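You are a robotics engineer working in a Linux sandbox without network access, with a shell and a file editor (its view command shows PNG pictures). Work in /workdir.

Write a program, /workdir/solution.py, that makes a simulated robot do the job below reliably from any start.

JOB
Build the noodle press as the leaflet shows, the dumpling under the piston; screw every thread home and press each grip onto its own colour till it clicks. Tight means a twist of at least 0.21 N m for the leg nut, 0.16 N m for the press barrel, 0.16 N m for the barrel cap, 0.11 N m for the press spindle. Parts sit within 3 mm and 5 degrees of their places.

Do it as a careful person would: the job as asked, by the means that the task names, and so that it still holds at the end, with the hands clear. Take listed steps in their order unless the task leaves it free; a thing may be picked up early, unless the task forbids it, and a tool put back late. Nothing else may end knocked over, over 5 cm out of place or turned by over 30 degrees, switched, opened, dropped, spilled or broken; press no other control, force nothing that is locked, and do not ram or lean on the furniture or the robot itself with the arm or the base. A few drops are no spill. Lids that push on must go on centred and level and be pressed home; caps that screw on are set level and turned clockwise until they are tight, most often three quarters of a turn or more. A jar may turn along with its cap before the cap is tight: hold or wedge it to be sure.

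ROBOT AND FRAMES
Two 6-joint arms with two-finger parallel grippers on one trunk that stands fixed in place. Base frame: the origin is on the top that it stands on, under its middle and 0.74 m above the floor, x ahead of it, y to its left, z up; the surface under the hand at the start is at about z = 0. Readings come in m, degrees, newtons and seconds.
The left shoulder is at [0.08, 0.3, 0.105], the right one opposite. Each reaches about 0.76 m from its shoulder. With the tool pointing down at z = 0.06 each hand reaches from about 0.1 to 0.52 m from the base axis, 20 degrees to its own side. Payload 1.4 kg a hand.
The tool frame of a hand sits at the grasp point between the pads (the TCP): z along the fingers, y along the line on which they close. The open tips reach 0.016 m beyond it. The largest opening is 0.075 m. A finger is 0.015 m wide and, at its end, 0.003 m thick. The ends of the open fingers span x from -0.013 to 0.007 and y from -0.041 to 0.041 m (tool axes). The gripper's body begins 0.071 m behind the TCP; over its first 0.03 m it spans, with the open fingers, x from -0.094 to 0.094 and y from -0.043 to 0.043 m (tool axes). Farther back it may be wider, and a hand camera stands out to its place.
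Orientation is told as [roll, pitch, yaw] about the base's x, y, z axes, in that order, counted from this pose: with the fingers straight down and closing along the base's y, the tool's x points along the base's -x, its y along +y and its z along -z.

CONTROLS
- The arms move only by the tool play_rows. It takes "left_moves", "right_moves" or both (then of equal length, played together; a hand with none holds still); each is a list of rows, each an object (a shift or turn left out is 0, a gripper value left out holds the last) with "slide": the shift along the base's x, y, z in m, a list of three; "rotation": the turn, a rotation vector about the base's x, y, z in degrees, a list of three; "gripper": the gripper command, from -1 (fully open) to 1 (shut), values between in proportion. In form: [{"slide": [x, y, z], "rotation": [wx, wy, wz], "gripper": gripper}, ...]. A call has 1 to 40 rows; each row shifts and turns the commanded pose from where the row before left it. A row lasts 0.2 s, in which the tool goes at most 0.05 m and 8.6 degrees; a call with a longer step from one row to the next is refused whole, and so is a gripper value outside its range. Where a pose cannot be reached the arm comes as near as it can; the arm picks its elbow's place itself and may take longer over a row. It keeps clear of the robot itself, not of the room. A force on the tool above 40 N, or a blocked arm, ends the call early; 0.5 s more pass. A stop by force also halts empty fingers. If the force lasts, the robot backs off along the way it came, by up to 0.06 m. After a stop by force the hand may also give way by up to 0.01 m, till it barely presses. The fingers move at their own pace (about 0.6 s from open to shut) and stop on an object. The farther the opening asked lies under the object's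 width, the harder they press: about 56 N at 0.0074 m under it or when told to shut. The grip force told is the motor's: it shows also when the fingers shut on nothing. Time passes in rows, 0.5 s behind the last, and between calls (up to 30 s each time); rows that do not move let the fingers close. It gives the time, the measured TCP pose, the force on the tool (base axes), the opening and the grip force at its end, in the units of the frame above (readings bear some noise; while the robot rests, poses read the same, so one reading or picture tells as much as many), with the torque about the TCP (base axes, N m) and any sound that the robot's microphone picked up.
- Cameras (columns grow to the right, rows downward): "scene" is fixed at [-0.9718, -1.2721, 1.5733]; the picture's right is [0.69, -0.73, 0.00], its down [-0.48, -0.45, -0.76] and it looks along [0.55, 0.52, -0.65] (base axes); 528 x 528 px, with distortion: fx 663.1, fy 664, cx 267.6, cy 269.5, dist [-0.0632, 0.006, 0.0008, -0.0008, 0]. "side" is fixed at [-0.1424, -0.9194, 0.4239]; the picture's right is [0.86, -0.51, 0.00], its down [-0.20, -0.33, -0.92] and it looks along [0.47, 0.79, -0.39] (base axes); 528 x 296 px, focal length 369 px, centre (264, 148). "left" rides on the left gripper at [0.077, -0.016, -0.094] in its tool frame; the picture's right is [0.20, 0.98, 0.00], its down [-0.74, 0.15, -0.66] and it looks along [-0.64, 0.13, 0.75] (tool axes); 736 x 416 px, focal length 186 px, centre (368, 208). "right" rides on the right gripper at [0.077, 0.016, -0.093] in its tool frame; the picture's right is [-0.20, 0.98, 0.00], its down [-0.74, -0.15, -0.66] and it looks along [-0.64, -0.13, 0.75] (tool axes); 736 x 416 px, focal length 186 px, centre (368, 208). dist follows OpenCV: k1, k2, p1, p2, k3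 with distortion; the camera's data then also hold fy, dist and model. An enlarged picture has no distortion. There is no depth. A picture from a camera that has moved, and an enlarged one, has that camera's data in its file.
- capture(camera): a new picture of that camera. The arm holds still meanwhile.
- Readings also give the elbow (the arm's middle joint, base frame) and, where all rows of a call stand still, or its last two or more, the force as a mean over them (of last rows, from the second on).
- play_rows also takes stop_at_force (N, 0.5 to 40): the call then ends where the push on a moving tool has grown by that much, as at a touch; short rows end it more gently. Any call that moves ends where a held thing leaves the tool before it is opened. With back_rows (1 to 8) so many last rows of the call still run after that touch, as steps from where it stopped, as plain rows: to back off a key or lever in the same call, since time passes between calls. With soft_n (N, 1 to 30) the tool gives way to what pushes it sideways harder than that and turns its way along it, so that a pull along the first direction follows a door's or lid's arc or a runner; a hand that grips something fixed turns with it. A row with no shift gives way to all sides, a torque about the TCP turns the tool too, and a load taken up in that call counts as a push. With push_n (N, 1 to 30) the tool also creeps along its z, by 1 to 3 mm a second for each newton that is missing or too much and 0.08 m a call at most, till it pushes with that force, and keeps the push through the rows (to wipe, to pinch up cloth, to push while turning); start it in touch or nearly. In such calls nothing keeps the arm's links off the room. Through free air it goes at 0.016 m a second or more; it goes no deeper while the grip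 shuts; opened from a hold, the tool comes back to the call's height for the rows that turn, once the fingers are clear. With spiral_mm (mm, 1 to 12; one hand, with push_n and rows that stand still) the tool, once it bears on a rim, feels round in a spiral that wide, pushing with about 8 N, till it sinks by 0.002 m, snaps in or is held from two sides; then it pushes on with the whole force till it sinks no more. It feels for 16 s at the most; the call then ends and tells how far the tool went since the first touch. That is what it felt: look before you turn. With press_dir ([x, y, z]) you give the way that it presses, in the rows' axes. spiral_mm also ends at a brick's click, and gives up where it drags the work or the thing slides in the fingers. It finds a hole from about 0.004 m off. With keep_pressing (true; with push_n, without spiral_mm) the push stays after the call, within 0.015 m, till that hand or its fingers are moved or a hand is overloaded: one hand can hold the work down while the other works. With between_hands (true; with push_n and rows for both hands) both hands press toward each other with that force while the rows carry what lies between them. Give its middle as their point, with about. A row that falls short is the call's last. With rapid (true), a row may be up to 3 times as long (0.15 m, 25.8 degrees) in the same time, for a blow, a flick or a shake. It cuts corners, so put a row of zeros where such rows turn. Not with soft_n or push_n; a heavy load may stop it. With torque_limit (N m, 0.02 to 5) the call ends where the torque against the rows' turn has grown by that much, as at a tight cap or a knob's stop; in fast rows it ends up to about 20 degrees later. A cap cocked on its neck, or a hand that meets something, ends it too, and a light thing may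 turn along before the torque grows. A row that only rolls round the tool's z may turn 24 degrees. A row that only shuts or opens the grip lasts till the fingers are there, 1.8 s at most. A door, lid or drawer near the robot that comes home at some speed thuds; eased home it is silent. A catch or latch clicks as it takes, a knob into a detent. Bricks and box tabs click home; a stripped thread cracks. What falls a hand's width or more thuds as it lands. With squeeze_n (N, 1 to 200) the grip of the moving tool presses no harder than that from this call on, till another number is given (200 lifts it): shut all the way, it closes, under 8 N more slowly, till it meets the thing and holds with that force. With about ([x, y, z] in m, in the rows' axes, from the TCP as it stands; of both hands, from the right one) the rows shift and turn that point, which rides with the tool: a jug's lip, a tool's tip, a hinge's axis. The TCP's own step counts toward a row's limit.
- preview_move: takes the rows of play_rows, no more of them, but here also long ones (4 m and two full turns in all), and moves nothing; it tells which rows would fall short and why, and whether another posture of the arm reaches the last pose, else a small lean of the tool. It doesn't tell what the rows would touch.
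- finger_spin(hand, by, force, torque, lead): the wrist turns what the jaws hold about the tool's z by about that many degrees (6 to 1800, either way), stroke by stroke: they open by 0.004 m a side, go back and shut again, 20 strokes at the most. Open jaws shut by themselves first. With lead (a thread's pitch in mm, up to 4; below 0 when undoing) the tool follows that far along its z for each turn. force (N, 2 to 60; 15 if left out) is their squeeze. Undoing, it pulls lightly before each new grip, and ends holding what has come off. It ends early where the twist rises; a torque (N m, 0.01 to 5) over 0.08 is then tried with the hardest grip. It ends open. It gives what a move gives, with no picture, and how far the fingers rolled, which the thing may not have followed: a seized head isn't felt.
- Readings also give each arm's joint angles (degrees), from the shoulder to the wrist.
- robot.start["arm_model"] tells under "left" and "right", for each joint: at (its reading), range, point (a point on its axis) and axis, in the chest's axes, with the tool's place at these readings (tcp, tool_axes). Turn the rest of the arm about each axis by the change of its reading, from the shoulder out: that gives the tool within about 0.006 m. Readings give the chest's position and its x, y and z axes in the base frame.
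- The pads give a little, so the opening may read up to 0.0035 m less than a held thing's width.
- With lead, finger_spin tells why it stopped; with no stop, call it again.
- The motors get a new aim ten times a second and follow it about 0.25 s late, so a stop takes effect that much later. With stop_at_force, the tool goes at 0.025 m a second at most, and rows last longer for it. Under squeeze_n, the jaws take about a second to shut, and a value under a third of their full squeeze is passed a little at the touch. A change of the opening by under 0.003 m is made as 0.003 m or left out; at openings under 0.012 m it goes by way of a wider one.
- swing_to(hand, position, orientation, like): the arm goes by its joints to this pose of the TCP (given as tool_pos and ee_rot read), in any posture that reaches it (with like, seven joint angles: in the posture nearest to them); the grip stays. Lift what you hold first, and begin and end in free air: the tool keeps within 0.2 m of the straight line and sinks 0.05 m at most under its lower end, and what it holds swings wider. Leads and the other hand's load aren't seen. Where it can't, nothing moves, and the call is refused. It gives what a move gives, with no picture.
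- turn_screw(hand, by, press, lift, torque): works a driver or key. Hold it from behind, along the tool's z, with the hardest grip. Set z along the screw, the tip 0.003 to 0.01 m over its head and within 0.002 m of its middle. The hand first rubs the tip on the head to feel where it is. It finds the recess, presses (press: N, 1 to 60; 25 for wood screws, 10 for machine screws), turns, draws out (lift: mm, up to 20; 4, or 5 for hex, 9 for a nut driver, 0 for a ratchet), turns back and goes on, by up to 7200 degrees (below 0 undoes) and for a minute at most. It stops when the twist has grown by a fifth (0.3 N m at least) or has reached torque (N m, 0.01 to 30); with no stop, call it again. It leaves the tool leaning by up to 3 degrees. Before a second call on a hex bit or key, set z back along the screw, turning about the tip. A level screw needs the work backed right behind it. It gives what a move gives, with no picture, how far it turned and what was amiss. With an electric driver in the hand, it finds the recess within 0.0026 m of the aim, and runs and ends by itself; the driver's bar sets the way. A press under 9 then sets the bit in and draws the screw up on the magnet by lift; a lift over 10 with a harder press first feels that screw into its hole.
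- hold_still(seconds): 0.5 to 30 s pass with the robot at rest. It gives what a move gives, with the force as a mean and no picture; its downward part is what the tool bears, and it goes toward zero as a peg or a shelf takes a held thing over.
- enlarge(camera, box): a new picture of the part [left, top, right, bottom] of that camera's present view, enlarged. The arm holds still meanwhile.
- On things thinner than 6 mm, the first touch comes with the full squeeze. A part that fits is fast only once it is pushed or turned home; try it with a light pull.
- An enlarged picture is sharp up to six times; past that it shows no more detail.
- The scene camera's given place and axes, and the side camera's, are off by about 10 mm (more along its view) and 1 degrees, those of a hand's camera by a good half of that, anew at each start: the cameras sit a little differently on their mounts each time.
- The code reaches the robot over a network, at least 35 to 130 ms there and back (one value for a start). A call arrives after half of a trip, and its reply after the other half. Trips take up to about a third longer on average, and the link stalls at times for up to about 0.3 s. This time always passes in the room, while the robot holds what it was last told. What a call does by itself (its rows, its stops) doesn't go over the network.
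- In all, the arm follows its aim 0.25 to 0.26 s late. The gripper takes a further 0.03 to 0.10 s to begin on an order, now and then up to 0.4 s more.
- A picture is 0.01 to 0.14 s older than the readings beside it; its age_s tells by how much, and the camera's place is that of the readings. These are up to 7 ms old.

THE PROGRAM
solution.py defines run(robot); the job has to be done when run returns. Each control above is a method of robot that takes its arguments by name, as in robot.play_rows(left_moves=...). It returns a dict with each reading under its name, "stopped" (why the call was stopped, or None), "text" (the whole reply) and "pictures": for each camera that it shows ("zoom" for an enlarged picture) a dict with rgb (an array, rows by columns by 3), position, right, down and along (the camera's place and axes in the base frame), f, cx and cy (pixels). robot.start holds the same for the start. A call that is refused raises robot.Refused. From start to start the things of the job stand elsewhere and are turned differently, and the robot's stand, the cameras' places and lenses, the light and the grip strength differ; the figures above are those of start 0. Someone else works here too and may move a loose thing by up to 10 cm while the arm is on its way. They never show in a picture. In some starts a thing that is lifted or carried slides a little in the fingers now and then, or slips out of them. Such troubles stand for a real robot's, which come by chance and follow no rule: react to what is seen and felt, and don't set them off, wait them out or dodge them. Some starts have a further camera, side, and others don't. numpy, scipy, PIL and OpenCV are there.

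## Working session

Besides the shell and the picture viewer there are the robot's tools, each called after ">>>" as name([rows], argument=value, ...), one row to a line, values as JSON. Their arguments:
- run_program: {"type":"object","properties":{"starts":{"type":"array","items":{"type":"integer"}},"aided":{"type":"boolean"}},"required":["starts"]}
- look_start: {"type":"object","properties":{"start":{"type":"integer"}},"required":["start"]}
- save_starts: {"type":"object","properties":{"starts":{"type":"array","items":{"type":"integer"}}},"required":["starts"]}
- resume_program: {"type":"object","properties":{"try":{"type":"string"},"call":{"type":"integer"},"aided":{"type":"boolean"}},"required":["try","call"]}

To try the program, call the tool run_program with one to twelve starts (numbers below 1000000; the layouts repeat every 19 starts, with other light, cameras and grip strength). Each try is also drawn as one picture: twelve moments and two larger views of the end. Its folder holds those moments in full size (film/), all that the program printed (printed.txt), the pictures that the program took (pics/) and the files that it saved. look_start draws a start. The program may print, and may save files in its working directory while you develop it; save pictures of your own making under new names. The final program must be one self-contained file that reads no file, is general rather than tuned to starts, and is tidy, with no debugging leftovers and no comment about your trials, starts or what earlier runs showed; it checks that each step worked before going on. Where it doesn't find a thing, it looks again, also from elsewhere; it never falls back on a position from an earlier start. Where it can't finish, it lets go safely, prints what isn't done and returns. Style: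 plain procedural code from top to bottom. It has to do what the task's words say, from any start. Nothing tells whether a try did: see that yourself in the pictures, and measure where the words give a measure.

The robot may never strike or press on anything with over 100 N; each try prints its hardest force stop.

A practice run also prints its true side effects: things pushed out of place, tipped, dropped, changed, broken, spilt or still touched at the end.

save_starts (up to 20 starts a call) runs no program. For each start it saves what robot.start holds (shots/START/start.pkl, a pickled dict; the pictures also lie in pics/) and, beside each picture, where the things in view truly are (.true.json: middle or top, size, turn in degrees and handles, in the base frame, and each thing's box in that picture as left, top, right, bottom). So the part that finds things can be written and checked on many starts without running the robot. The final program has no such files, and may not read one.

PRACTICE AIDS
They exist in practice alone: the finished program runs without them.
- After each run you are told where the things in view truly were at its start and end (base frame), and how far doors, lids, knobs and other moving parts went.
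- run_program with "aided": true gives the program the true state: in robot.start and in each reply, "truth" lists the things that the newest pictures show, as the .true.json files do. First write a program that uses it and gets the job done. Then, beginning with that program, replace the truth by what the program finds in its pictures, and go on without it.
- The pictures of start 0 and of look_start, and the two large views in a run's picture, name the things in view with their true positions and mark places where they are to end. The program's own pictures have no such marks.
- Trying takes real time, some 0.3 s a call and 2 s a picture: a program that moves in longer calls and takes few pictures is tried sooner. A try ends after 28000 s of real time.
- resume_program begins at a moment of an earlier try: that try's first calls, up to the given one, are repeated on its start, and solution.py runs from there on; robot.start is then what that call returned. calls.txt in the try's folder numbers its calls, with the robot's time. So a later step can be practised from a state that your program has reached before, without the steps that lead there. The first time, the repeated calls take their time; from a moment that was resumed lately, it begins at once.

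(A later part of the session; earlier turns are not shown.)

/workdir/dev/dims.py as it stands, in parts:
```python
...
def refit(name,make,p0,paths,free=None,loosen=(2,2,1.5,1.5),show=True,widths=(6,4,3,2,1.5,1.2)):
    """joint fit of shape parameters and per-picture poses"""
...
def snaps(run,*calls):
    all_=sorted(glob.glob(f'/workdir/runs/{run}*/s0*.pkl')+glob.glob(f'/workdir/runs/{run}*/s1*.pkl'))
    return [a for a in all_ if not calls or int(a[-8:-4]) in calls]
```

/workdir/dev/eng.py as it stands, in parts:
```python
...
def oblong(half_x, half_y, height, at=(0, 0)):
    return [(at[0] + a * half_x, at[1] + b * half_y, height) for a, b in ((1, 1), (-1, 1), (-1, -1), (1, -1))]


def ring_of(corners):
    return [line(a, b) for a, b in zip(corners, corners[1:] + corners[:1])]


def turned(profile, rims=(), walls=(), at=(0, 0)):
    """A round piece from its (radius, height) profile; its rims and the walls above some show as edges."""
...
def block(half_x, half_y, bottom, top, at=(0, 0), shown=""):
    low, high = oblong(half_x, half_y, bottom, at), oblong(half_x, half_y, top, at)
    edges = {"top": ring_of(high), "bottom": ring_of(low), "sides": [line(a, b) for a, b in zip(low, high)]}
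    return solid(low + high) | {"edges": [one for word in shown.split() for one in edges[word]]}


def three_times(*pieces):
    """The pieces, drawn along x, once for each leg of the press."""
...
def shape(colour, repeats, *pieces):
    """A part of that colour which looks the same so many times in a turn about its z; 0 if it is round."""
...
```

```bash
cd /workdir; cat src/p5*.py; cat dev/harness.py
```

```text
# ---------------------------------------------------------------- moving

TRAVEL_ROOM = 0.018
FRICTION = np.array([0.05, 0.15, 0.15, 0.6, 0.38, 0.55]) * DEG
rig = {}


class Trouble(Exception):
    """A step did not go as planned."""


def read_tool(reply, side):
    axes = Rotation.from_euler("xyz", reply[side + "_ee_rot"], degrees=True).as_matrix()
    return pose(reply[side + "_tool_pos"] - ROOT[side], axes) @ DOWNWARD


def note_reading(reply):
    for side in SIDES:
        arms[side]["gap"] = reply[side + "_finger_gap"]
        arms[side]["grip"] = reply[side + "_finger_force"]
        arms[side]["force"] = np.array(reply[side + "_wrist_force"])
        arms[side]["twist"] = reply[side + "_ft_torque"][2]
        note_joints(side, solve_chain(read_tool(reply, side)))


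def start_afresh(side):
    """At the start and after a stop, the motors are told to stay where they are."""
    arm = arms[side]
    arm.update({"told": chain(arm["joints"])[6], "aim": arm["joints"], "bias": np.zeros(6), "way": 0.0})


def order(control, **arguments):
    """Calls one of the robot's controls, and notices when a part has left a hand."""
    try:
        reply = getattr(rig["robot"], control)(**arguments)
    except rig["robot"].Refused as refusal:
        raise Trouble(str(refusal)) from None
    rig["clicked"] = rig.get("clicked") or "click" in reply["text"]
    if "left_tool_pos" in reply:
        note_reading(reply)
        for side in SIDES:
            if side + "_moves" in arguments and (reply["stopped"] or "push_n" in arguments):
                start_afresh(side)
            for name in held_by(side):
                if arms[side]["gap"] < 0.35 * arms[side]["held width"]:
                    lose(name)
                    raise Trouble("it slipped out of the hand")
    return reply


def lose(name):
    """Forgets a part, but for where it was last."""
    rig["last seen"][name] = where(name)
    del parts[name]


def held_by(side):
    return [name for name in parts if belief["parent"][name] == side]


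def rows_along(tools):
    return [{"slide": (last[:3, 3] - first[:3, 3]).tolist(),
             "rotation": (turn_vector(last[:3, :3] @ first[:3, :3].T) / DEG).tolist()} for first, last in zip(tools, tools[1:])]


def tell_motors(side, joints):
    """The poses, from the last one told, that take the joints through these readings in spite of their friction."""
    arm = arms[side]
    gain, limit = 1 - 0.65 * np.exp(-arm["way"] / (25 * DEG)), 0.1 * DEG + 0.03 * arm["way"]
    arm["bias"] = arm["bias"] + np.clip(gain * (arm["aim"] - arm["joints"]), -limit, limit)
    steps, leads = np.diff(np.vstack([arm["joints"], joints]), axis=0), [np.zeros(6)]
    for step in steps:
        leads.append(np.clip(leads[-1] + step / (0.12 * DEG), -1, 1))
    tools = np.concatenate([arm["told"][None], chain(joints + arm["bias"] + FRICTION * leads[1:])[:, 6]])
    arm.update({"told": tools[-1], "aim": joints[-1], "way": length(steps).sum()})
    return tools


def rows_through(tools, pace):
    """Rows along a fine path of poses, at that share of the full speed, easing in and out."""
    steps = twist_of(inverse(tools[:-1]) @ tools[1:])
    efforts = np.r_[0, np.cumsum(np.maximum(length(steps[:, :3]) / 0.048, length(steps[:, 3:]) / (8.3 * DEG)) + 1e-9)]
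    count = int(np.ceil(efforts[-1] / pace + (1 if efforts[-1] > 0.6 * pace else 0)))
    shares = np.r_[0.5, np.ones(count - 2), 0.5] if count > 1 else np.ones(1)
    marks = np.interp(np.cumsum(shares) / shares.sum() * efforts[-1], efforts, np.arange(len(tools)))
    indices = np.minimum(marks.astype(int), len(steps) - 1)
    return rows_along([tools[0], *tools[indices] @ nudge((marks - indices)[:, None] * steps[indices])])


def grip_row(gap):
    return {"gripper": float(np.clip(1 - 2 * gap / WIDEST, -1, 1))}


def play(side, joints, pace=1.0, gap=None, **options):
    """Sets the fingers' gap, if given, and sends the arm through these joint readings; tells why it was stopped."""
    if np.isnan(joints).any():
        return "out of reach"
    rows = rows_through(tell_motors(side, np.atleast_2d(joints)), pace) + [{"slide": [0, 0, 0]}]
    rows = rows if gap is None else [grip_row(gap)] + rows
    for first in range(0, len(rows), 40):
        stopped = order("play_rows", **{side + "_moves": rows[first:first + 40]}, rapid=bool(pace > 1), **options)["stopped"]
        if stopped:
            return stopped
    return None


def slide_to(side, tool, pace=0.5, **options):
    """Takes the tool straight to a true pose."""
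    return play(side, joints_for(side, between(where(side), tool, np.linspace(0, 1, 13)[1:])), pace, **options)


def read_way(side, way):
    """A true direction as the arm's readings count it."""
    here, there = chain(joints_for(side, pose(np.outer([0, 0.004], way)) @ where(side)))[:, 6, :3, 3]
    return np.nan_to_num((there - here) / length(there - here), nan=0.0).tolist()


def push(side, way, force, seconds, **options):
    """Feels its way along a direction till it bears with that force."""
    rows = [{"slide": [0, 0, 0]}] * min(40, round(seconds / 0.2))
    return order("play_rows", **{side + "_moves": rows}, push_n=force, press_dir=read_way(side, way), **options)


def set_gap(side, gap, **options):
    return order("play_rows", **{side + "_moves": [grip_row(gap)]}, **options)


def clearance(side, joints, gap, load=None, skip=()):
    """The least distance between the arm, with a load of balls in its tool's frame, and anything else."""
    reachable = joint_room(joints) > 0
    result = np.full(reachable.shape, -1.0)
    if not reachable.any():
        return result
    balls = arm_balls(side, joints[reachable], gap, links=(3, 2, 1))
    hand = len(hand_balls(gap))
    if load is not None:
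        balls = np.concatenate([moved_balls(true_chain(side, joints[reachable])[:, 6], load), balls], axis=1)
        hand += len(load)
    centres, radii = balls[..., :3], balls[..., 3]
    wall = where("leaflet")[0, 3] + 0.19 if "leaflet" in parts else 0.45 + 0.55 * centres[..., 2]
    gaps = np.minimum(centres[..., 2] - rig["floor"], wall - centres[..., 0])
    for name, model in parts.items():
        if name not in skip and belief["parent"][name] != side:
            frame = where(name)
            near = length(centres - apply(frame, model["middle"])) < model["radius"] + radii + 0.035
            if near.any():
                gaps[near] = np.minimum(gaps[near], distance_to(model, apply(inverse(frame), centres[near])))
    other = arm_balls(OTHER[side], arms[OTHER[side]]["joints"], arms[OTHER[side]]["gap"])
    other = other[other[:, 3] > 0.004]
    for ball in other[(length(other[:, None, :3] - centres[:, ::8].reshape(-1, 3)) < 0.2).any(axis=1)]:
        gaps = np.minimum(gaps, length(centres - ball[:3]) - ball[3] - 0.02)
    own = true_chain(side, joints[reachable])
    for link, link_balls in ((0, ARM_BALLS[0]), (1, ARM_BALLS[1][:3])):
        for ball in np.moveaxis(moved_balls(own[:, link], link_balls), 1, 0):
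            gaps[:, :hand] = np.minimum(gaps[:, :hand], length(centres[:, :hand] - ball[:, None, :3]) - ball[:, 3:])
    result[reachable] = np.minimum((gaps - radii).min(axis=1), 0.035)
    return result


def refused_rows(side, joints):
    """The steps between these joint readings at which the robot, which keeps clear of itself, would fall short."""
    tools = true_chain(side, joints)[:, 6]
    if length(tools[:, None, :2, 3] - [ROOT[side][:2], (0, 0)]).min() > 0.21:
        return []
    text = order("preview_move", **{side + "_moves": rows_along(chain(joints)[:, 6])})["text"]
    refused = re.search(r"fall short: row ([\d, ]+)", text)
    return [int(row) for row in re.findall(r"\d+", refused.group(1))] if refused else []


def permitted(side, tools, gap):
    """Whether the hand may go to these poses, as far as that can be told from where it is."""
    if length(tools[:, None, :2, 3] - [ROOT[side][:2], (0, 0)]).min() > 0.21:
        return True
    if abs(arms[side]["gap"] - gap) > 2 * MM and not held_by(side):
        set_gap(side, gap, squeeze_n=200)
    goals = joints_for(side, tools)
    rows = refused_rows(side, np.vstack([np.linspace(arms[side]["joints"], goals[0], 8), goals[1:]])) or [0]
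    too_far_to_tell = rows[0] < 7 and abs(arms[side]["joints"][0] - goals[0, 0]) > 25 * DEG
    return rows[-1] < 7 or too_far_to_tell


def load_balls(name, in_hand):
    samples = np.vstack(parts[name]["edges"])[::8, :3]
    points = apply(in_hand, np.vstack([parts[name]["corners"][::2], samples]))
    return np.c_[points, np.zeros(len(points))]


def load_of(side):
    return load_balls(held_by(side)[0], belief["value"][held_by(side)[0]]) if held_by(side) else None


def joint_line(first, last):
    return np.linspace(first, last, 2 + int(length((last - first) * [1, 1, 1, 0.6, 0.6, 0.4]) / 0.025))


def room_at(side, joints):
    """The clearance of the arm with its present grip and load."""
    return clearance(side, np.clip(joints, JOINT_LOW + 1e-3, JOINT_HIGH - 1e-3), arms[side]["gap"], load_of(side))


def way_out(side, joints):
    """Joint readings close by, with more room, that the arm can go to straight from these."""
    for _ in range(3):
        room = room_at(side, joints[None])[0]
        if room > 0.7 * TRAVEL_ROOM:
            return
        twists = chance.normal(size=(200, 6)) * [0.012, 0.008, 0.012, 0.15, 0.15, 0.05] + [0, 0, -0.022, 0, 0, 0]
        ends = joints_for(side, true_chain(side, joints)[6] @ nudge(twists))
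        ends = ends[joint_room(ends) > DEG]
        rooms = room_at(side, np.linspace(joints, ends, 7)[1:])
        worth = np.where(rooms.min(axis=0) > min(room, 3 * MM) - MM, rooms[-1] + 2 * rooms.min(axis=0), -1)
        if not len(ends) or worth.max() == -1:
            return
        joints = ends[worth.argmax()]
        yield joints


def get_clear(side):
    for joints in way_out(side, arms[side]["joints"]):
        play(side, joint_line(arms[side]["joints"], joints)[1:], 0.5)


def free_ways(side, start, goal, detours=120):
    """Ways to the goal that touch nothing known, as their corners in joint readings, the shortest first."""
    ends = np.array([start, goal])
    slack = room_at(side, ends) - MM

    def free(first, last):
        joints = joint_line(first, last)
        needed = np.minimum(TRAVEL_ROOM, (slack + 0.03 * length(joints[:, None] - ends)).min(axis=1))
        return all((room_at(side, joints[some]) >= needed[some]).all() for some in (slice(None, None, 5), slice(None)))

    if free(start, goal):
        yield [start, goal]
    vias = chance.normal(size=(4 * detours, 6)) * [0.25, 0.35, 0.35, 0.4, 0.3, 0.3] + [0, -0.3, -0.1, 0, 0, 0]
    vias = vias * chance.uniform(0.2, 1.5, (len(vias), 1)) + start + (goal - start) * chance.uniform(-0.1, 1.1, (len(vias), 1))
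    vias = vias[(joint_room(vias) > 4 * DEG) & (room_at(side, vias) > TRAVEL_ROOM + 0.005)]
    from_start, to_goal = [], []
    for via in vias[np.argsort(length(vias - start) + length(vias - goal))][:detours]:
        leaves, arrives = free(start, via), free(via, goal)
        if leaves and arrives:
            yield [start, via, goal]
        pairs = [(via, late) for late in to_goal[-3:] if leaves] + [(early, via) for early in from_start[-3:] if arrives]
        yield from ([start, early, late, goal] for early, late in pairs if not (leaves and arrives) and free(early, late))
        from_start += [via] * leaves
        to_goal += [via] * arrives


def ways_to(side, goal):
    """The straight way if it is free, then ways that first leave and last enter any narrow place."""
    start = arms[side]["joints"]
    yield from free_ways(side, start, goal, 0)
    for _ in range(2):
        out, into = [start, *way_out(side, start)], [goal, *way_out(side, goal)]
        for _, corners in zip(range(12), free_ways(side, out[-1], into[-1])):
            yield out[:-1] + corners + into[-2::-1]


def travel(side, goal):
    """Takes the arm around all known things to these joint readings; tells whether it arrived."""
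    for corners in ways_to(side, goal) if joint_room(goal) > 0 else ():
        legs = list(zip(corners, corners[1:]))
        steps = [np.linspace(*leg, 1 + min(12, 40 // len(legs)))[1:] for leg in legs]
        if not refused_rows(side, np.vstack([corners[0], *steps])):
            stopped = any(play(side, joint_line(*leg)[1:], 0.75 if held_by(side) else 1.0) for leg in legs)
            return not stopped and length(arms[side]["joints"] - goal) < 6 * DEG
    return False


def come_to(side, tool):
    """Travels to a true pose in a narrow place, the last of the way slowly; tells whether it arrived."""
    goal = joints_for(side, tool)
    way = [goal, *way_out(side, goal)] if joint_room(goal) > 0 else [goal]
    return travel(side, way.pop()) and not any(
        play(side, joint_line(arms[side]["joints"], joints)[1:], 0.4) for joints in way[::-1])
import sys, time, pickle, traceback, os
from dbg import *
import eng
H={'n':0,'log':[],'truth':{},'t0':time.time(),'verbose':False,'last':None}
_order=eng.order
def order(control,**kw):
    t=time.time()
    H['n']+=1
    try: r=_order(control,**kw)
    except Trouble: print('   [%d] TROUBLE in order'%H['n']); raise
    H['wait']=H.get('wait',0)+time.time()-t
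    if r.get('truth'): H['truth']=r['truth']
    d={k:v for k,v in r.items() if k not in('pictures',)}
    d['pictures']={c:{a:b for a,b in p.items() if a!='rgb'} for c,p in r.get('pictures',{}).items()}
    H['log'].append((H['n'],control,kw,d))
    if 'left_tool_pos' in r: H['last']=r
    extra=[l for l in r.get('text','').split('\n') if l and not l.startswith(('left_','right_','chest','t:','left joints','right joints','truth','stops so far'))] if control not in('capture','enlarge','preview_move') else []
    if extra: print('   [%d] %s'%(H['n'],' | '.join(extra)[:200]))
    return r
eng.order=order
def state(): return dict(belief=belief,parts=list(parts),arms=arms,rig={k:v for k,v in rig.items() if k!='robot'},n=H['n'])
def checkpoint(label):
    pickle.dump(state(),open('ck_%d.pkl'%H['n'],'wb'))
    print('== [%d] %s  sim %.0f real %.0f (waiting %.0f)'%(H['n'],label,H['last']['t'] if H['last'] else 0,time.time()-H['t0'],H.get('wait',0)))
def restore(run,n,robot=None):
    import glob
    s=pickle.load(open(glob.glob(f'/workdir/runs/{run}*/ck_{n}.pkl')[0],'rb'))
    belief.update(s['belief']); parts.clear(); parts.update({k:SHAPES[kind_of(k)] for k in s['parts']})
    for k in SIDES: arms[k].clear(); arms[k].update(s['arms'][k])
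    rig.update(s['rig']); rig['robot']=robot; H['n']=s['n']
    rig.setdefault('last seen',{}); rig.setdefault('taken from',{}); rig.setdefault('unrest',0); rig.setdefault('done',[]); rig.setdefault('mat',np.zeros((0,3)))
    if robot is not None and 'told' not in arms['left']: note_reading(robot.start); [start_afresh(s) for s in SIDES]
    if robot is not None: note_reading(robot.start); H['last']=robot.start; H['truth']=robot.start.get('truth',[])
    if 'mount 1' not in parts:
        add_part("pole", pose(-ROOT["left"]), FIXED, "left root")
        for number, side in enumerate(SIDES, 1): add_part(f"mount {number}", raised(-ROOT[side][2]), FIXED, side + " root")
def dump(): pickle.dump(H['log'],open('log.pkl','wb'))
def gauge(tr):
    """world <- truth transform from matched parts"""
    A=[];B=[]
    for n in('base','dish','plate','barrel','cap','spindle','die','piston'):
        if n in parts and n in tr: A.append(tr[n][:2,3]); B.append(where(n)[:2,3])
    A=np.array(A);B=np.array(B)
    k=length(A-B-(A-B)[0])<.04; A=A[k];B=B[k]
    a=A-A.mean(0);b=B-B.mean(0); ang=np.arctan2((a[:,0]*b[:,1]-a[:,1]*b[:,0]).sum(),(a*b).sum()+1e-9)
    return pose([*B.mean(0),0])@spin(2,ang)@pose([*-A.mean(0),0])
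def compare(truth):
    tr=truth_poses(truth); G=gauge(tr); print('  gauge',mmdeg(twist_of(G))[[0,1,5]],end=' '); errs=[]
    for n,T in tr.items():
        c=[m for m in parts if kind_of(m)==kind_of(n)]; T=G@T
        if not c: continue
        ax=SHAPES[kind_of(n)]['middle']*[0,0,1]; mid=apply(T,ax); m=min(c,key=lambda m:length(apply(where(m),ax)-mid)); d=(apply(where(m),ax)-mid)/MM
        if length(d)>4: print('OFF',n,d.round(0),end='; ')
        else: errs.append(length(d))
    print('median %.1f'%np.median(errs),'missing:',[n for n in LOOSE_PARTS+('leaflet','spindle') if n not in parts])
def guard(work):
    def run(robot):
        try: work(robot)
        except Exception: traceback.print_exc(file=sys.stdout)
        finally: checkpoint('end'); dump()
    return run
def save(pic,name,**kw): cv2.imwrite(name+'.png',overlay(pic,**kw)[:,:,::-1])
PICS=[]
_track_all=eng.track_all
def track_all(picture,first=()):
    r=_track_all(picture,first)
    if H.get('show'):
        open('matches.txt','a').write('[%d] '%H['n']+' '.join('%s %.2f'%(k,v) for k,v in r.items() if v is not None)+'\n')
        st=state(); st['belief']=belief|{'cover':belief['cover'].astype(np.float32)}
        pickle.dump((st,{'rgb':cv2.imencode('.jpg',picture['rgb'],[cv2.IMWRITE_JPEG_QUALITY,97])[1],'f':picture['f'],'cx':picture['centre'][0]+.5,'cy':picture['centre'][1]+.5},picture['side']),open('s%04d.pkl'%H['n'],'wb'))
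    return r
eng.track_all=track_all
def tell(label,side,name=None,frame=None):
    r=H['last']
    print('[%d] t%.0f %s'%(H['n'],r['t'],label),'F',np.round(r.get(side+'_mean force',r[side+'_wrist_force']),1),'T',np.round(r[side+'_ft_torque'],2),'gap %.1f/%.0fN'%(r[side+'_finger_gap']/MM,r[side+'_finger_force']),'' if name is None else mmdeg(miss_of(name,frame)).round(1))
def truth_of(word):
    return [(t['centre'],t['yaw'],t['tilt'],t['foot_top_z']) for t in H['truth'] if word in t['name']]

def snapshot(path):
    s,shot,side=pickle.load(open(path,'rb'))
    if shot['rgb'].ndim<3: shot['rgb']=cv2.imdecode(shot['rgb'],1); s['belief']['cover']=s['belief']['cover'].astype(float)+1e-11*np.eye(len(s['belief']['cover']))
    belief.update(s['belief']); parts.clear(); parts.update({k:SHAPES[kind_of(k)] for k in s['parts']})
    for k in SIDES: arms[k].clear(); arms[k].update(s['arms'][k])
    rig.update(s['rig']); return prepare(side,shot)
```

```bash
cd /workdir; cat src/p6*.py
```

```text
# ---------------------------------------------------------------- looking and finding

LOOSE_PARTS = ("base", "rack", "plate", "dish", "barrel", "cap", "die", "piston", "dumpling",
               "nut 1", "nut 2", "nut 3", "red grip", "green grip")
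TIPS = {  # by how many degrees a part is tipped as it usually rests on the table, and as it may after a fall
    "dish": (0, 180), "leg": (90, 0), "plate": (0, 180), "nut": (0, 90, 180), "die": (0, 90, 180), "barrel": (0, 98, 180),
    "dumpling": (0, 90), "piston": (0, 90, 129), "cap": (0, 90, 138, 180), "spindle": (90,),
    "red grip": (90, 0, 180), "green grip": (90, 0, 180)}
FIRST_LOOKS = ((38, 0.24, 0.21, 14, 0), (0, 0.24, 0.21, 14, 0), (60, 0.19, 0.17, 6, 15), (20, 0.33, 0.2, 16, 50))
WIDE = {"f": 186, "centre": np.array([367.5, 207.5]), "size": np.array([736, 416])}
LEAFLET_PLACES = np.stack(np.meshgrid(np.arange(0.42, 0.66, 0.008), np.arange(-0.5, 0.5, 0.008), 0), axis=-1).reshape(-1, 3)


def photograph(side):
    shot = order("capture", camera=side)["pictures"][side]
    if "table" not in arms[side]:
        arms[side]["table"] = table_colour(side, shot)
    return prepare(side, shot)


def close_up(side, points, margin=1.25):
    """An enlarged picture that holds these world points; None where they are out of view."""
    seen = apply(inverse(where(side + " camera")), points)
    pixels = np.clip(pixels_of(WIDE, seen[seen[:, 2] > 0.02]), -40, WIDE["size"] + 40)
    if not inside(WIDE, pixels).any():
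        return None
    low, high = pixels.min(axis=0), pixels.max(axis=0)
    half = WIDE["size"] / 2 * np.clip(margin * ((high - low) / WIDE["size"]).max(), 1 / 6, 0.9)
    centre = np.clip((low + high) / 2, half, WIDE["size"] - half)
    box = [int(value) for value in np.r_[centre - half, centre + half]]
    return prepare(side, order("enlarge", camera=side, box=box)["pictures"]["zoom"])


def corners_of(name):
    return apply(where(name), parts[name]["corners"])


def ground_under(side, f, centre, pixels, height=0.0):
    """Where the rays through these pixels meet a level plane; far away for those that don't."""
    camera = where(side + " camera")
    rays = np.concatenate([(pixels - centre) / f, np.ones(pixels.shape[:-1] + (1,))], axis=-1) @ camera[:3, :3].T
    return camera[:3, 3] + rays * (camera[2, 3] - height) / np.maximum(-rays[..., 2:], 0.05)


def in_work_area(points):
    return (points[..., 0] > -0.1) & (points[..., 0] < 0.68) & (np.abs(points[..., 1]) < 0.8)


def coarse_pixels(rgb):
    rows, columns = np.mgrid[2:rgb.shape[0]:4, 2:rgb.shape[1]:4]
    return np.dstack([columns, rows])


def table_colour(side, shot):
    pixels = coarse_pixels(shot["rgb"]).reshape(-1, 2)
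    ground = ground_under(side, shot["f"], np.array([shot["cx"], shot["cy"]]), pixels)
    colours = hues(shot["rgb"])[pixels[:, 1], pixels[:, 0]]
    colours = colours[(ground[:, 0] > 0.1) & (ground[:, 0] < 0.45) & (np.abs(ground[:, 1]) < 0.45)]
    return np.median(colours[colours[:, 2] > np.percentile(colours[:, 2], 90) - 0.6], axis=0)


def open_view(picture, skip=()):
    """The pixels that show neither the robot nor a known part."""
    side, pixels = picture["side"], coarse_pixels(picture["rgb"])
    ground = ground_under(side, picture["f"], picture["centre"], pixels.reshape(-1, 2), -0.002)
    eye = where(side + " camera")[:3, 3]
    covered = hidden_by_robot(side, eye, ground) | hidden_by_parts(eye, ground, skip)
    covered = cv2.resize(covered.reshape(pixels.shape[:2]).astype(np.uint8), picture["size"], interpolation=cv2.INTER_NEAREST)
    return cv2.dilate(covered, np.ones((5, 5))) == 0


def silhouette(model, frame, picture):
    mask = np.zeros(picture["size"][::-1], np.uint8)
    seen = inverse(where(picture["side"] + " camera")) @ frame
    for hull in model["hulls"]:
        pixels = np.clip(pixels_of(picture, apply(seen, hull)), -4000, 4000)
        cv2.fillConvexPoly(mask, cv2.convexHull((pixels * 4).astype(np.int32)), 1, shift=2)
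    return mask


def on_table(name, turned_so):
    """The pose in which a part that is turned so touches the table, with its middle over the origin."""
    model = SHAPES[kind_of(name)]
    frame = turned_so @ pose(-model["middle"])
    return raised(-apply(frame, model["corners"])[:, 2].min()) @ frame


def resting_poses(name, fallen):
    """The ways in which a part can lie on the table, each with the angle by which it is tipped."""
    repeats, poses = SHAPES[kind_of(name)]["repeats"], []
    for tip in TIPS.get(kind_of(name), (0,))[:None if fallen else 1]:
        period = 360 if tip % 180 else 360 / repeats if repeats else 1
        poses += [(tip, spin(2, yaw * DEG) @ on_table(name, spin(0, tip * DEG))) for yaw in np.arange(0, period, 15)]
    return poses


def match_blob(name, picture, blob, view, fallen):
    """How well the part's outline can cover a blob of pixels, and the pose at which it does."""
    model, side = SHAPES[kind_of(name)], picture["side"]
    moments = cv2.moments(blob, True)
    middle = np.array([moments["m10"], moments["m01"]]) / moments["m00"]
    best = (0.0, None, 0)
    for tip, frame in resting_poses(name, fallen):
        height = apply(frame, model["middle"])[2]
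        ground = ground_under(side, picture["f"], picture["centre"], middle, height)
        frame, overlap = pose(ground - height * UP) @ frame, 0.0
        for _ in range(3):
            drawn = silhouette(model, frame, picture) & view
            own = cv2.moments(drawn, True)
            if not 0.4 < own["m00"] / moments["m00"] < 3:
                break
            shared = cv2.countNonZero(drawn & blob)
            overlap = shared / (own["m00"] + moments["m00"] - shared)
            best = max(best, (overlap, frame, tip), key=lambda one: one[0])
            own_middle = np.array([own["m10"], own["m01"]]) / own["m00"]
            frame = pose(ground - ground_under(side, picture["f"], picture["centre"], own_middle, height)) @ frame
    return best


def blobs_of(picture, colour, view):
    mask = picture["masks"]["warm" if colour == "red" else colour].astype(np.uint8) & view
    mask = cv2.morphologyEx(cv2.morphologyEx(mask, cv2.MORPH_CLOSE, np.ones((3, 3))), cv2.MORPH_OPEN, np.ones((3, 3)))
    for contour in cv2.findContours(mask, cv2.RETR_EXTERNAL, cv2.CHAIN_APPROX_SIMPLE)[0]:
        ground = ground_under(picture["side"], picture["f"], picture["centre"], contour[:, 0].mean(axis=0), 0.015)
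        near = length(ground - where(picture["side"] + " camera")[:3, 3]) < 0.6
        if cv2.contourArea(contour) > 25 and near and in_work_area(ground) and ("leaflet" in parts or ground[0] < 0.44):
            blob = cv2.drawContours(np.zeros_like(mask), [contour], 0, 1, -1) & view
            if picture["masks"][colour][blob > 0].mean() > 0.4:
                yield blob


def try_part(name, frame, tip, picture, fallen):
    """Fits a part that is not yet known, starting at a guessed pose, and leaves the belief as it was."""
    before = belief["cover"].copy()
    add_part(name, frame, FIXED)
    sideways = 3 + 40 * parts[name]["radius"] + deviations_of(name, picture["side"] + " camera")[:3].max() / MM
    uneven = (6, 6) if fallen else (1.5, 5) if name == "dumpling" else (0.05, 0.05)
    doubt(name, spread(sideways, *uneven, 7), frame[:3, :3].T)
    result = best_fit(name, picture, 2)
    result = result and result | {"name": name, "frame": frame, "loosened": belief["cover"]}
    del parts[name]
    belief["cover"] = before
    return result


def adopt(results):
    """Takes in the best of the tried parts if it matches well enough."""
    best = max(filter(None, results), key=lambda result: result["match"], default=None)
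    if not best or best["match"] < 0.55 or best["extent"] < 250:
        return False
    add_part(best["name"], best["frame"], FIXED)
    belief["cover"] = best["loosened"]
    absorb(*best["update"])
    return True


def spot_parts(picture, wanted, fallen=False):
    """Looks for these parts by colour and outline, and takes in those that a close-up bears out."""
    side = picture["side"]
    for colour in ("dark", "brown", "red", "brass", "green", "pale"):
        missing = [name for name in wanted if name not in parts and SHAPES[kind_of(name)]["colour"] == colour]
        view = open_view(picture).astype(np.uint8) if missing else None
        for blob in blobs_of(picture, colour, view) if missing else ():
            names = {kind_of(name): name for name in missing[::-1] if name not in parts}.values()
            guesses = [(name, *match_blob(name, picture, blob, view, fallen)) for name in names]
            guesses = [guess for guess in guesses if guess[1] > 0.45]
            if not guesses:
                continue
            name, _, frame, _ = max(guesses, key=lambda guess: guess[1])
            zoomed = close_up(side, apply(frame, SHAPES[kind_of(name)]["corners"]), 1.5) or picture
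            results = []
            for name, _, frame, tip in guesses:
                middle = pose(apply(frame, SHAPES[kind_of(name)]["middle"]))
                for yaw in (0, np.pi) if tip % 180 or name == "rack" else (0,):
                    results.append(try_part(name, middle @ spin(2, yaw) @ inverse(middle) @ frame, tip, zoomed, fallen))
            adopt(results)


def vote_for_leaflet(picture):
    """The leaflet stands where a sheet of its size is full of lines and has bare surroundings."""
    across, up = np.meshgrid(np.linspace(-0.235, 0.235, 17), np.linspace(-0.07, 1.07, 11))
    on_sheet = ((np.abs(across) < 0.21) & (up > 0) & (up < 1)).ravel()
    sheet = np.dstack([np.where(up > 0, 0.157, 0.3) * up, across, 0.266 * np.maximum(up, 0)]).reshape(-1, 3)
    seen = apply(inverse(where(picture["side"] + " camera")), LEAFLET_PLACES[:, None] + sheet)
    pixels = pixels_of(picture, seen)
    spots = spots_of(picture, pixels)
    busy = picture["distances"].min(axis=0)[spots] < 0.011 * picture["f"] / seen[..., 2]
    shown = inside(picture, pixels) & open_view(picture)[spots]
    rig["votes"] = rig.get("votes", 0) + (shown * np.where(on_sheet, busy - 0.5, 0.4 - 1.2 * busy)).sum(axis=1)


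def place_leaflet():
    if "leaflet" not in parts and np.max(rig.get("votes", 0)) > 100:
        add_part("leaflet", pose(LEAFLET_PLACES[np.argmax(rig["votes"])]), spread(6, 1, 0.5, 1))


def fill_rack(picture):
    """Finds the legs and the spindle in the rack, whichever way round the rack and the spindle's bar stand."""
    if "rack" not in parts or "spindle" in parts or rig.get("rack filled"):
        return
    zoomed = close_up(picture["side"], np.vstack([corners_of("rack"), corners_of("rack") + 0.08 * UP]), 1.1) or picture
    rack = belief["value"]["rack"]
    guesses = [(way, way @ pose([0, RACK_SLOTS[3] * MM, 6 * MM]) @ bar)
               for way in rack @ spin(2, np.array([0, np.pi])) for bar in spin(2, np.array([0, np.pi]))]
    scores = [pin_colours(zoomed, spindle) for _, spindle in guesses]
    if max(scores) > 1.0:
        way, spindle = guesses[np.argmax(scores)]
        believe("rack", way, spread(2, 0.05, 0.05, 1))
        add_part("spindle", inverse(way) @ spindle, spread(1, 0.2, 1, 2), "rack")
        for number, y in enumerate(RACK_SLOTS[:3], 1):
            add_part(f"leg {number}", pose([0, y * MM, 6 * MM]), spread(1, 0.2, 0.3, 2), "rack")
        rig["rack filled"] = True
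        track_all(zoomed, ["rack"])


def pin_colours(picture, spindle):
    """From 0 to 2: how much red and green shows where a spindle at this pose has its red and its green pin."""
    total = 0.0
    for colour, x in PIN_X.items():
        seen = apply(inverse(where(picture["side"] + " camera")) @ spindle, np.array([(x, 0, z) for z in range(62, 78)]) * MM)
        pixels = pixels_of(picture, seen)
        off = cv2.distanceTransform((~picture["masks"][colour]).astype(np.uint8), cv2.DIST_L2, 3)[spots_of(picture, pixels)]
        total += np.mean(inside(picture, pixels) & (off < 4 * MM * picture["f"] / seen[:, 2]))
    return total


def note_mat(picture):
    """Keeps the green places on the table in mind, so as to set nothing down on the mat."""
    pixels = coarse_pixels(picture["rgb"])[picture["masks"]["green"][2::4, 2::4] & open_view(picture)[2::4, 2::4]]
    ground = ground_under(picture["side"], picture["f"], picture["centre"], pixels)
    near = length(ground - where(picture["side"] + " camera")[:3, 3]) < 0.55
    rig["mat"] = np.unique(np.vstack([rig["mat"], ground[near].round(2)]), axis=0)


def look_round(side, wanted, fallen=False):
    """One wide picture: corrects the belief and looks for what is missing."""
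    picture = photograph(side)
    for name, match in track_all(picture).items():
        if match is not None and belief["parent"][name] is None and name not in ("base", "rack", "leaflet"):
            rig["misses"][name] = rig["misses"].get(name, 0) + 1 if match < 0.3 else 0
            if rig["misses"][name] > 1:
                rig["misses"][name] = 0
                lose(name)
    if "leaflet" not in parts:
        vote_for_leaflet(picture)
        place_leaflet()
    spot_parts(picture, wanted, fallen)
    fill_rack(picture)
    note_mat(picture)
    return picture


def posture(side, swing, reach, height, tilt, roll):
    """Joint readings for a tool swung inward, reaching out, tilted outward and rolled inward by so much."""
    inward = -DEG if side == "left" else DEG
    tool = pose(ROOT[side] * [1, 1, 0]) @ spin(2, swing * inward) @ pose([reach, 0, height])
    return joints_for(side, tool @ spin(1, -tilt * DEG) @ spin(2, roll * inward) @ DOWNWARD)


def park(side):
    """Swings an arm out of the other's way."""
    home = posture(side, -60, 0.22, 0.24, 22, 0)
    return length(arms[side]["joints"] - home) < 6 * DEG or travel(side, home)


def viewpoints(side, target, distances, elevations=(35, 85)):
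    """Joint readings, with room around the arm, at which its camera sees the target clear of its fingers."""
    def some(low, high):
        return chance.uniform(low, high, 5000)

    eyes = pose(target) @ spin(2, some(-np.pi, np.pi)) @ spin(1, (90 - some(*elevations)) * DEG) @ raised(some(*distances))
    cameras = eyes @ DOWNWARD @ spin(2, some(-np.pi, np.pi)) @ spin(0, -some(14, 28) * DEG) @ spin(1, some(-20, 20) * DEG)
    joints = joints_for(side, cameras @ inverse(belief["value"][side + " camera"]))
    joints = joints[joint_room(joints) > 4 * DEG][:300]
    return joints[room_at(side, joints) > TRAVEL_ROOM + 0.007]


def glimpse_base(side):
    """Takes the base for the dark blob that fits it best, as a rough first guess."""
    picture = photograph(side)
    view = open_view(picture).astype(np.uint8)
    guesses = [match_blob("base", picture, blob, view, False)[:2] for blob in blobs_of(picture, "dark", view)
               if blob.sum() > 1500]
    overlap, frame = max(guesses, key=lambda guess: guess[0], default=(0, None))
    return frame if overlap > 0.6 else None


def find_base():
    """Looks about until it has the base in a close view, and tells which arm saw it."""
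    for view in FIRST_LOOKS:
        for side in SIDES:
            park(OTHER[side])
            rough = glimpse_base(side) if travel(side, posture(side, *view)) else None
            if rough is None:
                continue
            side = "left" if rough[1, 3] > 0 else "right"
            park(OTHER[side])
            choices = viewpoints(side, rough[:3, 3], (0.24, 0.32), (50, 85))
            if not len(choices) or not travel(side, choices[np.argmin(length(choices[:, 4:]))]):
                continue
            rough = glimpse_base(side)
            if rough is not None:
                picture = close_up(side, apply(rough, SHAPES["base"]["corners"]), 1.3)
                results = [try_part("base", rough @ spin(2, yaw * DEG), 0, picture, False) for yaw in range(0, 120, 12)]
                if adopt(results):
                    return side
    raise Trouble("the base was not found")


def calibrate(side):
    """Learns an arm's errors by looking at the base from postures that differ as much as they can."""
    park(OTHER[side])
    choices = np.vstack([viewpoints(side, middle_of("base"), (0.2, 0.42), (30, 85)) for _ in range(2)])
    choices = choices[(np.abs(choices[:, 4]) < 45 * DEG) & (np.abs(choices[:, 5]) < 95 * DEG)]
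    seen = []
    for number in range(8):
        if not len(choices):
            break
        if number:
            apart = length(choices[:, None] - np.array(seen)).min(axis=1)
            index = np.argmin(np.abs(apart - 0.3 * number))
        else:
            index = np.argmin(length(choices - arms[side]["joints"]) if "table" in arms[side] else length(choices[:, 4:]))
        seen.append(choices[index])
        if travel(side, choices[index]):
            wide = photograph(side)
            zoomed = close_up(side, corners_of("base"), 1.2) or wide
            for picture in (wide, zoomed):
                if number == 0:
                    doubt_arm(side)
                    doubt("base", spread(40, 0, 0, 4) * (not arms[OTHER[side]].get("calibrated")))
                track("base", picture)
            vote_for_leaflet(wide)
    arms[side]["calibrated"] = True


def well_seen(side, joints, cells):
    """Which places on the table the camera sees near, steeply and clear of the fingers at these joint readings."""
    cameras = true_chain(side, joints)[..., 6, :, :] @ belief["value"][side + " camera"]
    seen = apply(inverse(cameras), cells)
    pixels = pixels_of(WIDE, seen)
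    clear = inside(WIDE, pixels, 25) & (pixels[..., 1] < 165 + 0.5 * np.maximum(np.abs(pixels[..., 0] - 368) - 110, 0))
    return clear * np.clip((cameras[..., 2:3, 3] / length(seen) - 0.45) / 0.25, 0, 1)


def explore(wanted, centre, reach, fallen=False):
    """Looks over the table, first within that reach of the centre, till all the wanted parts are found."""
    cells = np.stack(np.meshgrid(np.arange(-0.04, 0.66, 0.04), np.arange(-0.76, 0.78, 0.04), 0), axis=-1).reshape(-1, 3)
    worth = 1 / (1 + (length(cells - centre) / reach) ** 6)
    if "leaflet" in parts:
        worth *= distance_to(parts["leaflet"], apply(inverse(where("leaflet")), cells + 0.01 * UP)) > 0
    side = "left" if centre[1] > 0 else "right"
    for _ in range(40):
        if all(name in parts for name in wanted):
            return True
        crowd = (length(cells[:, None] - cells) < 0.12) @ worth * chance.uniform(0.7, 1, len(cells))
        target = cells[np.argmax(crowd * worth * np.where((cells[:, 1] > 0) == (side == "left"), 2, 1))]
        if abs(target[1]) > 0.06 or chance.random() < 0.3:
            side = "left" if target[1] > 0 else "right"
        park(OTHER[side])
        choices = viewpoints(side, target, (0.2, 0.4), (40, 88))
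        if len(choices):
            gains = well_seen(side, choices, cells) @ worth / (1 + 0.3 * length(choices - arms[side]["joints"]))
            if travel(side, choices[np.argmax(gains)]):
                look_round(side, [name for name in wanted if fallen or name in LOOSE_PARTS], fallen)
                eye = where(side + " camera")[:3, 3]
                worth *= 1 - 0.8 * well_seen(side, arms[side]["joints"], cells) * ~hidden_by_parts(eye, cells)
        worth[length(cells - target) < 0.06] *= 0.5
    return all(name in parts for name in wanted)


def wake(robot):
    """Takes the first readings and lifts both hands above everything that stands on the table."""
    rig.update({"robot": robot, "floor": 0.1, "unrest": 0.0, "done": [], "mat": np.zeros((0, 3)),
                "misses": {}, "last seen": {}, "taken from": {}})
    for side in SIDES:
        doubt_arm(side)
    note_reading(robot.start)
    add_part("pole", pose(-ROOT["left"]), FIXED, "left root")
    for number, side in enumerate(SIDES, 1):
        add_part(f"mount {number}", raised(-ROOT[side][2]), FIXED, side + " root")
    for side in SIDES:
        start_afresh(side)
        swing = arms[side]["joints"][0] / DEG * (-1 if side == "left" else 1)
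        play(side, joint_line(arms[side]["joints"], posture(side, swing, 0.3, 0.2, 15, 0))[1:])


def take_stock():
    """Calibrates both arms and finds every part."""
    side = find_base()
    calibrate(side)
    calibrate(OTHER[side])
    place_leaflet()
    explore(LOOSE_PARTS + ("spindle",), middle_of("base") + [0.05, 0, 0], 0.45)
    rig["floor"] = 0.0
```

```bash
cd /workdir; grep -v "wind\|height\|^==\|entered" runs/060*/trace.txt | cut -c1-170 | sed -n 1,200p | grep -n -A22 "take plate" | head -60; ls runs/060*/ck_*; grep "^==" runs/060*/trace.txt
```

```text
47:[328 t411] take plate left cost 0.97 placing 0.37 tilt 8 [ 0.382  0.467 -0.   ]
48-   [344 t430] fit [ 1.9  0.  38.7 -0.2 -0.4] [ 1.4 -1.1 38.5 -0.4 -0.3] F[ 1  0 -1] T-0.01 g62.2 []
49-   [353 t442] lowered [ 0.5 -0.4  8.1 -0.5 -0.3] F[-2  0 11] T-0.04 g62.2 []
50-   [354 t442] fit [ 0.5 -0.4  8.1 -0.5 -0.3] [ 1.   0.1  8.6 -0.3 -0.4] F[-2  0 11] T-0.04 g62.2 []
51-plate: it does not sit in its place
52:[357 t446] take plate left cost 1.26 placing 0.75 tilt 23 [0.318 0.227 0.095]
53-   [371 t460] fit [-0.1  1.6 37.8  0.4  0.2] [-0.1  1.3 37.8  0.4  0.2] F[ 3 -1 -1] T-0.01 g62.8 []
54-   [377 t466] fit [ 2.7  0.1 24.3 -0.6 -1.1] [ 2.3  0.3 24.8  0.3 -0.5] F[-2 -1 10] T0.10 g62.6 []
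55-   [379 t468] fit [ 1.3  1.  32.2  0.4 -0.5] [ 1.5  1.  32.   0.4 -0.4] F[-2  0 -4] T0.02 g62.6 []
56-   [390 t483] lowered [ 0.9 -1.1 -0.3 -0.2  0. ] F[1 0 4] T0.07 g62.6 []
57-   [391 t483] fit [ 0.9 -1.1 -0.3 -0.2  0. ] [ 0.9 -0.8 -0.6 -0.1  0. ] F[1 0 4] T0.07 g62.6 []
58-[394 t487] DONE plate []
59-[396 t487] take die left cost 0.73 placing 0.69 tilt 8 [ 0.141  0.096 -0.   ]
60-   [418 t508] fit [ 0.5 -1.1 19.2 -0.   0.1] [ 0.8 -1.6 19.4 -0.1  0.1] F[0 1 0] T-0.03 g52.6 [([0.331, 0.226], 69.0, 0, 0.114)]
61-   [424 t516] lowered [-1.4  0.6  0.8  0.  -0.2] F[3 0 8] T-0.04 g52.6 [([0.328, 0.226], 68.0, 0, 0.095)]
62-   [425 t516] fit [-1.4  0.6  0.8  0.  -0.2] [-0.8 -0.1  1.2  0.  -0.2] F[3 0 8] T-0.04 g52.6 [([0.328, 0.226], 68.0, 0, 0.095)]
63-[428 t520] DONE die [([0.328, 0.227], 68.0, 0, 0.094)]
64-[428 t520] take barrel left cost 1.42 placing 0.55 tilt 23 [ 0.311  0.707 -0.   ]
65-   [446 t543] fit [-0.5 -2.5 20.8 -0.2  0.7] [ 1.4 -0.5 20.2 -0.4  1.1] F[ 2 -2 -1] T0.03 g54.6 [([0.33, 0.226], 172.0, 1, 0.114)]
66-   [451 t548] fit [ 0.3  1.8  5.4  0.7 -0.3] [ 0.3  1.1  5.4  0.5 -0. ] F[ 2 -2  6] T0.05 g54.6 [([0.329, 0.228], 172.0, 0, 0.1)]
67-   [470] stopped in row 12 (left hand): the torque grew by the amount asked; the commanded pose is now the measured one
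68-[483 t619] DONE barrel [([0.33, 0.227], 172.0, 0, 0.094)]
69-[483 t619] take dumpling left cost 1.40 placing 1.06 tilt 23 [0.471 0.176 0.001]
70-   [502 t640] fit [-1.4  0.1 87.3  0.3  0.5] [-1.4  0.2 87.   0.2  0.6] F[ 3 -1  2] T0.06 g37.0 [([0.33, 0.227], -101.0, 1, 0.183)]
71-   [512 t653] lowered [ 2.2 -1.  -1.3  0.   0.1] F[2 0 1] T-0.02 g37.0 [([0.331, 0.224], -102.0, 1, 0.149)]
72-   [513 t653] fit [ 2.2 -1.  52.7  0.   0.1] [ 2.  -1.4 52.5 -0.2  0.2] F[2 0 1] T-0.02 g37.0 [([0.331, 0.224], -102.0, 1, 0.149)]
73-   [522 t665] looked from elsewhere dumpling 0.98 [([0.331, 0.228], -92.0, 0, 0.097)]
74-[522 t665] DONE dumpling [([0.331, 0.228], -92.0, 0, 0.097)]
runs/060_start1/ck_128.pkl
runs/060_start1/ck_292.pkl
runs/060_start1/ck_328.pkl
runs/060_start1/ck_394.pkl
runs/060_start1/ck_428.pkl
runs/060_start1/ck_483.pkl
runs/060_start1/ck_522.pkl
runs/060_start1/ck_602.pkl
runs/060_start1/ck_666.pkl
runs/060_start1/ck_687.pkl
runs/060_start1/ck_692.pkl
runs/060_start1/ck_707.pkl
runs/060_start1/ck_99.pkl
== [99] stock  sim 118 real 95 (waiting 72)
== [128] leg 1  sim 155 real 128 (waiting 101)
== [292] leg 2  sim 368 real 320 (waiting 279)
== [328] leg 3  sim 411 real 355 (waiting 311)
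== [394] plate  sim 487 real 423 (waiting 371)
== [428] die  sim 520 real 456 (waiting 401)
== [483] barrel  sim 619 real 565 (waiting 504)
== [522] dumpling  sim 665 real 600 (waiting 535)
== [602] piston  sim 767 real 696 (waiting 623)
== [666] cap  sim 880 real 816 (waiting 738)
== [687] hover  sim 909 real 845 (waiting 755)
== [692] entered  sim 913 real 851 (waiting 761)
== [707] end  sim 933 real 883 (waiting 791)
```

```bash
cd /workdir; cat dev/dims.py | head -70; cat dev/ed.py dev/build.py; cat dev/sh.py
```

```text
from harness import *
import copy, glob
from scipy.optimize import least_squares
def refit(name,make,p0,paths,free=None,loosen=(2,2,1.5,1.5),show=True,widths=(6,4,3,2,1.5,1.2)):
    """joint fit of shape parameters and per-picture poses"""
    data=[]
    for path in paths:
        pic=snapshot(path)
        if name not in parts: continue
        cam=pic['side']+' camera'
        data.append(dict(pic=pic,T=inverse(where(cam))@where(name),path=path,x=np.zeros(6)))
    p=np.array(p0,float); sd=spread(*loosen)
    for w in widths:
        n=len(p); A=[];b=[]
        for k,d in enumerate(data):
            pic=snapshot(d['path']); cam=pic['side']+' camera'; T=d['T']@nudge(d['x'])
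            belief['value'][name]=inverse(where(belief['parent'][name]))@where(cam)@T
            parts[name]=make(*p); eye=inverse(T)[:3,3]
            s0,num=outline(parts[name],eye); vis,_=visible_edges(name,pic)
            keep=(np.abs(s0[:,None,:3]-vis[None,:,:3]).sum(2)<1e-9).any(1) if len(vis) else np.zeros(len(s0),bool)
            if keep.sum()<10: continue
            px,nr,sp,sc,mv=project_edges(pic,T,s0[keep]); near=max(1,.17*MM*sc.mean())
            off,st=nearest_edges(pic,px,nr,w*near)
            J=np.zeros((keep.sum(),n+6*len(data))); J[:,n+6*k:n+6*k+6]=mv
            for i in range(n):
                q=p.copy(); q[i]+=.002; s1,_=outline(make(*q),eye)
                if len(s1)==len(s0): J[:,i]=((project_edges(pic,T,s1[keep])[0]-px)*nr).sum(1)/.002
            wt=np.sqrt(np.minimum(sp,6)/6*np.minimum(st/.05,1))/(1+(off/(.6*w*near))**2)/near
            A.append(J*wt[:,None]); b.append(off*wt)
            P=np.zeros((6,J.shape[1])); P[:,n+6*k:n+6*k+6]=np.diag(1/sd); A.append(P); b.append(-d['x']/sd)
            d['good']=np.mean((st>pic['faint'])&(abs(off)<1.2*near)); d['im']=overlay(pic,[name])
        P=np.zeros((n,n+6*len(data))); P[:,:n]=np.diag([1/2 if free is None or i in free else 1e3 for i in range(n)]); A.append(P); b.append(P[:,:n]@(np.array(p0)-p))
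        x=np.linalg.lstsq(np.vstack(A),np.concatenate(b),rcond=None)[0]; p+=x[:n]
        for k,d in enumerate(data): d['x']+=x[n+6*k:n+6*k+6]
    print(name,p.round(2),'good',np.round([d.get('good',0) for d in data],2))
    if show: sheet([d['im'] for d in data if 'im' in d][:9],3,size=(552,312))
    return p
def snaps(run,*calls):
    all_=sorted(glob.glob(f'/workdir/runs/{run}*/s0*.pkl')+glob.glob(f'/workdir/runs/{run}*/s1*.pkl'))
    return [a for a in all_ if not calls or int(a[-8:-4]) in calls]
def sub(path,a,b,count=1):
    path='/workdir/src/'+path if '/' not in path else path
    import glob; path=glob.glob(path+'*')[0]
    s=open(path).read(); assert a in s,(path,a); open(path,'w').write(s.replace(a,b,count))
import glob, sys
src=''.join(open(f).read() for f in sorted(glob.glob('/workdir/src/p*.py')))
open('/workdir/dev/eng.py','w').write(src)
if 'final' in sys.argv: open('/workdir/solution.py','w').write(src)
print(src.count('\n'),'lines')
# usage: sh.py run cols [numbers or a-b ...]  -> pics/a.png overlays drawn from snapshots
from harness import *
import glob
run=sorted(glob.glob('/workdir/runs/%s*'%sys.argv[1]))[-1]; cols=int(sys.argv[2])
fs=sorted(glob.glob(run+'/s[0-9]*.pkl')); sel=[]
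for a in sys.argv[3:]:
    lo,hi=(map(int,a.split('-')) if '-' in a else (int(a),int(a)))
    sel+=[f for f in fs if lo<=int(f[-8:-4])<=hi]
ims=[]
for f in sel[:24]:
    i=np.ascontiguousarray(overlay(snapshot(f))[:,:,::-1]); size={1:(736,416),2:(736,416),3:(480,271)}.get(cols,(400,226))
    i=cv2.resize(i,size,interpolation=cv2.INTER_AREA)
    cv2.putText(i,f[-8:-4],(5,20),0,.6,(255,255,255),2); ims.append(i)
h,w=ims[0].shape[:2]; rows=-(-len(ims)//cols)
W=np.zeros((rows*h,cols*w,3),np.uint8)
for k,i in enumerate(ims): W[k//cols*h:k//cols*h+h,k%cols*w:k%cols*w+w]=i
cv2.imwrite('/workdir/pics/a.png',W); print(run,len(ims),'of',len(sel),W.shape)
```

```bash
cd /workdir; cat > /tmp/rf.py <<'E'
import sys; sys.path.insert(0,'/workdir/dev')
from dims import *
def make(R,hw,top,inn,z1,r1,rr,zr,zb):
    return shape("dark", 3,
        turned([(100, 0), (100, 12), (r1, z1), (47, 14), (46, 17.5), (rr, zr), (42, 14), (0, 14)], (0, 2, 5)),
        *three_times(block(hw, hw, zb, top, (R, 0), "top sides bottom"), {"edges": ring_of(oblong(inn, inn, top, (R, 0)))}))
fs=snaps('060')
import re
m={int(re.match(r'\[(\d+)',l).group(1)):l for l in open('runs/060_start1/matches.txt')}
sel=[f for f in fs if 100<int(f[-8:-4])<330 and re.search(r'base 0\.[6-9]',m[int(f[-8:-4])])]
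print(len(sel))
sel=sel[:8]+sel[8:-12:6]+sel[-12:]
print([f[-8:-4] for f in sel])
refit('base',make,(80,11.4,36,7.3,14,98.5,42.5,17.5,14),sel)
E
time python /tmp/rf.py
```

```text
30
['0102', '0113', '0128', '0132', '0147', '0153', '0155', '0166', '0168', '0204', '0220', '0226', '0253', '0264', '0266', '0276', '0278', '0288', '0292', '0313', '0324', '0328']
base [80.18 11.48 35.54  7.21 12.87 99.88 42.47 13.93 14.01] good [0.86 0.88 0.9  0.87 0.91 0.91 0.91 0.96 0.94 0.93 0.94 0.9  0.96 0.93 0.97 0.92 0.93 0.95 0.94 0.9  0.91 0.87]
real	0m25.456s
user	0m24.301s
sys	0m1.038s
```

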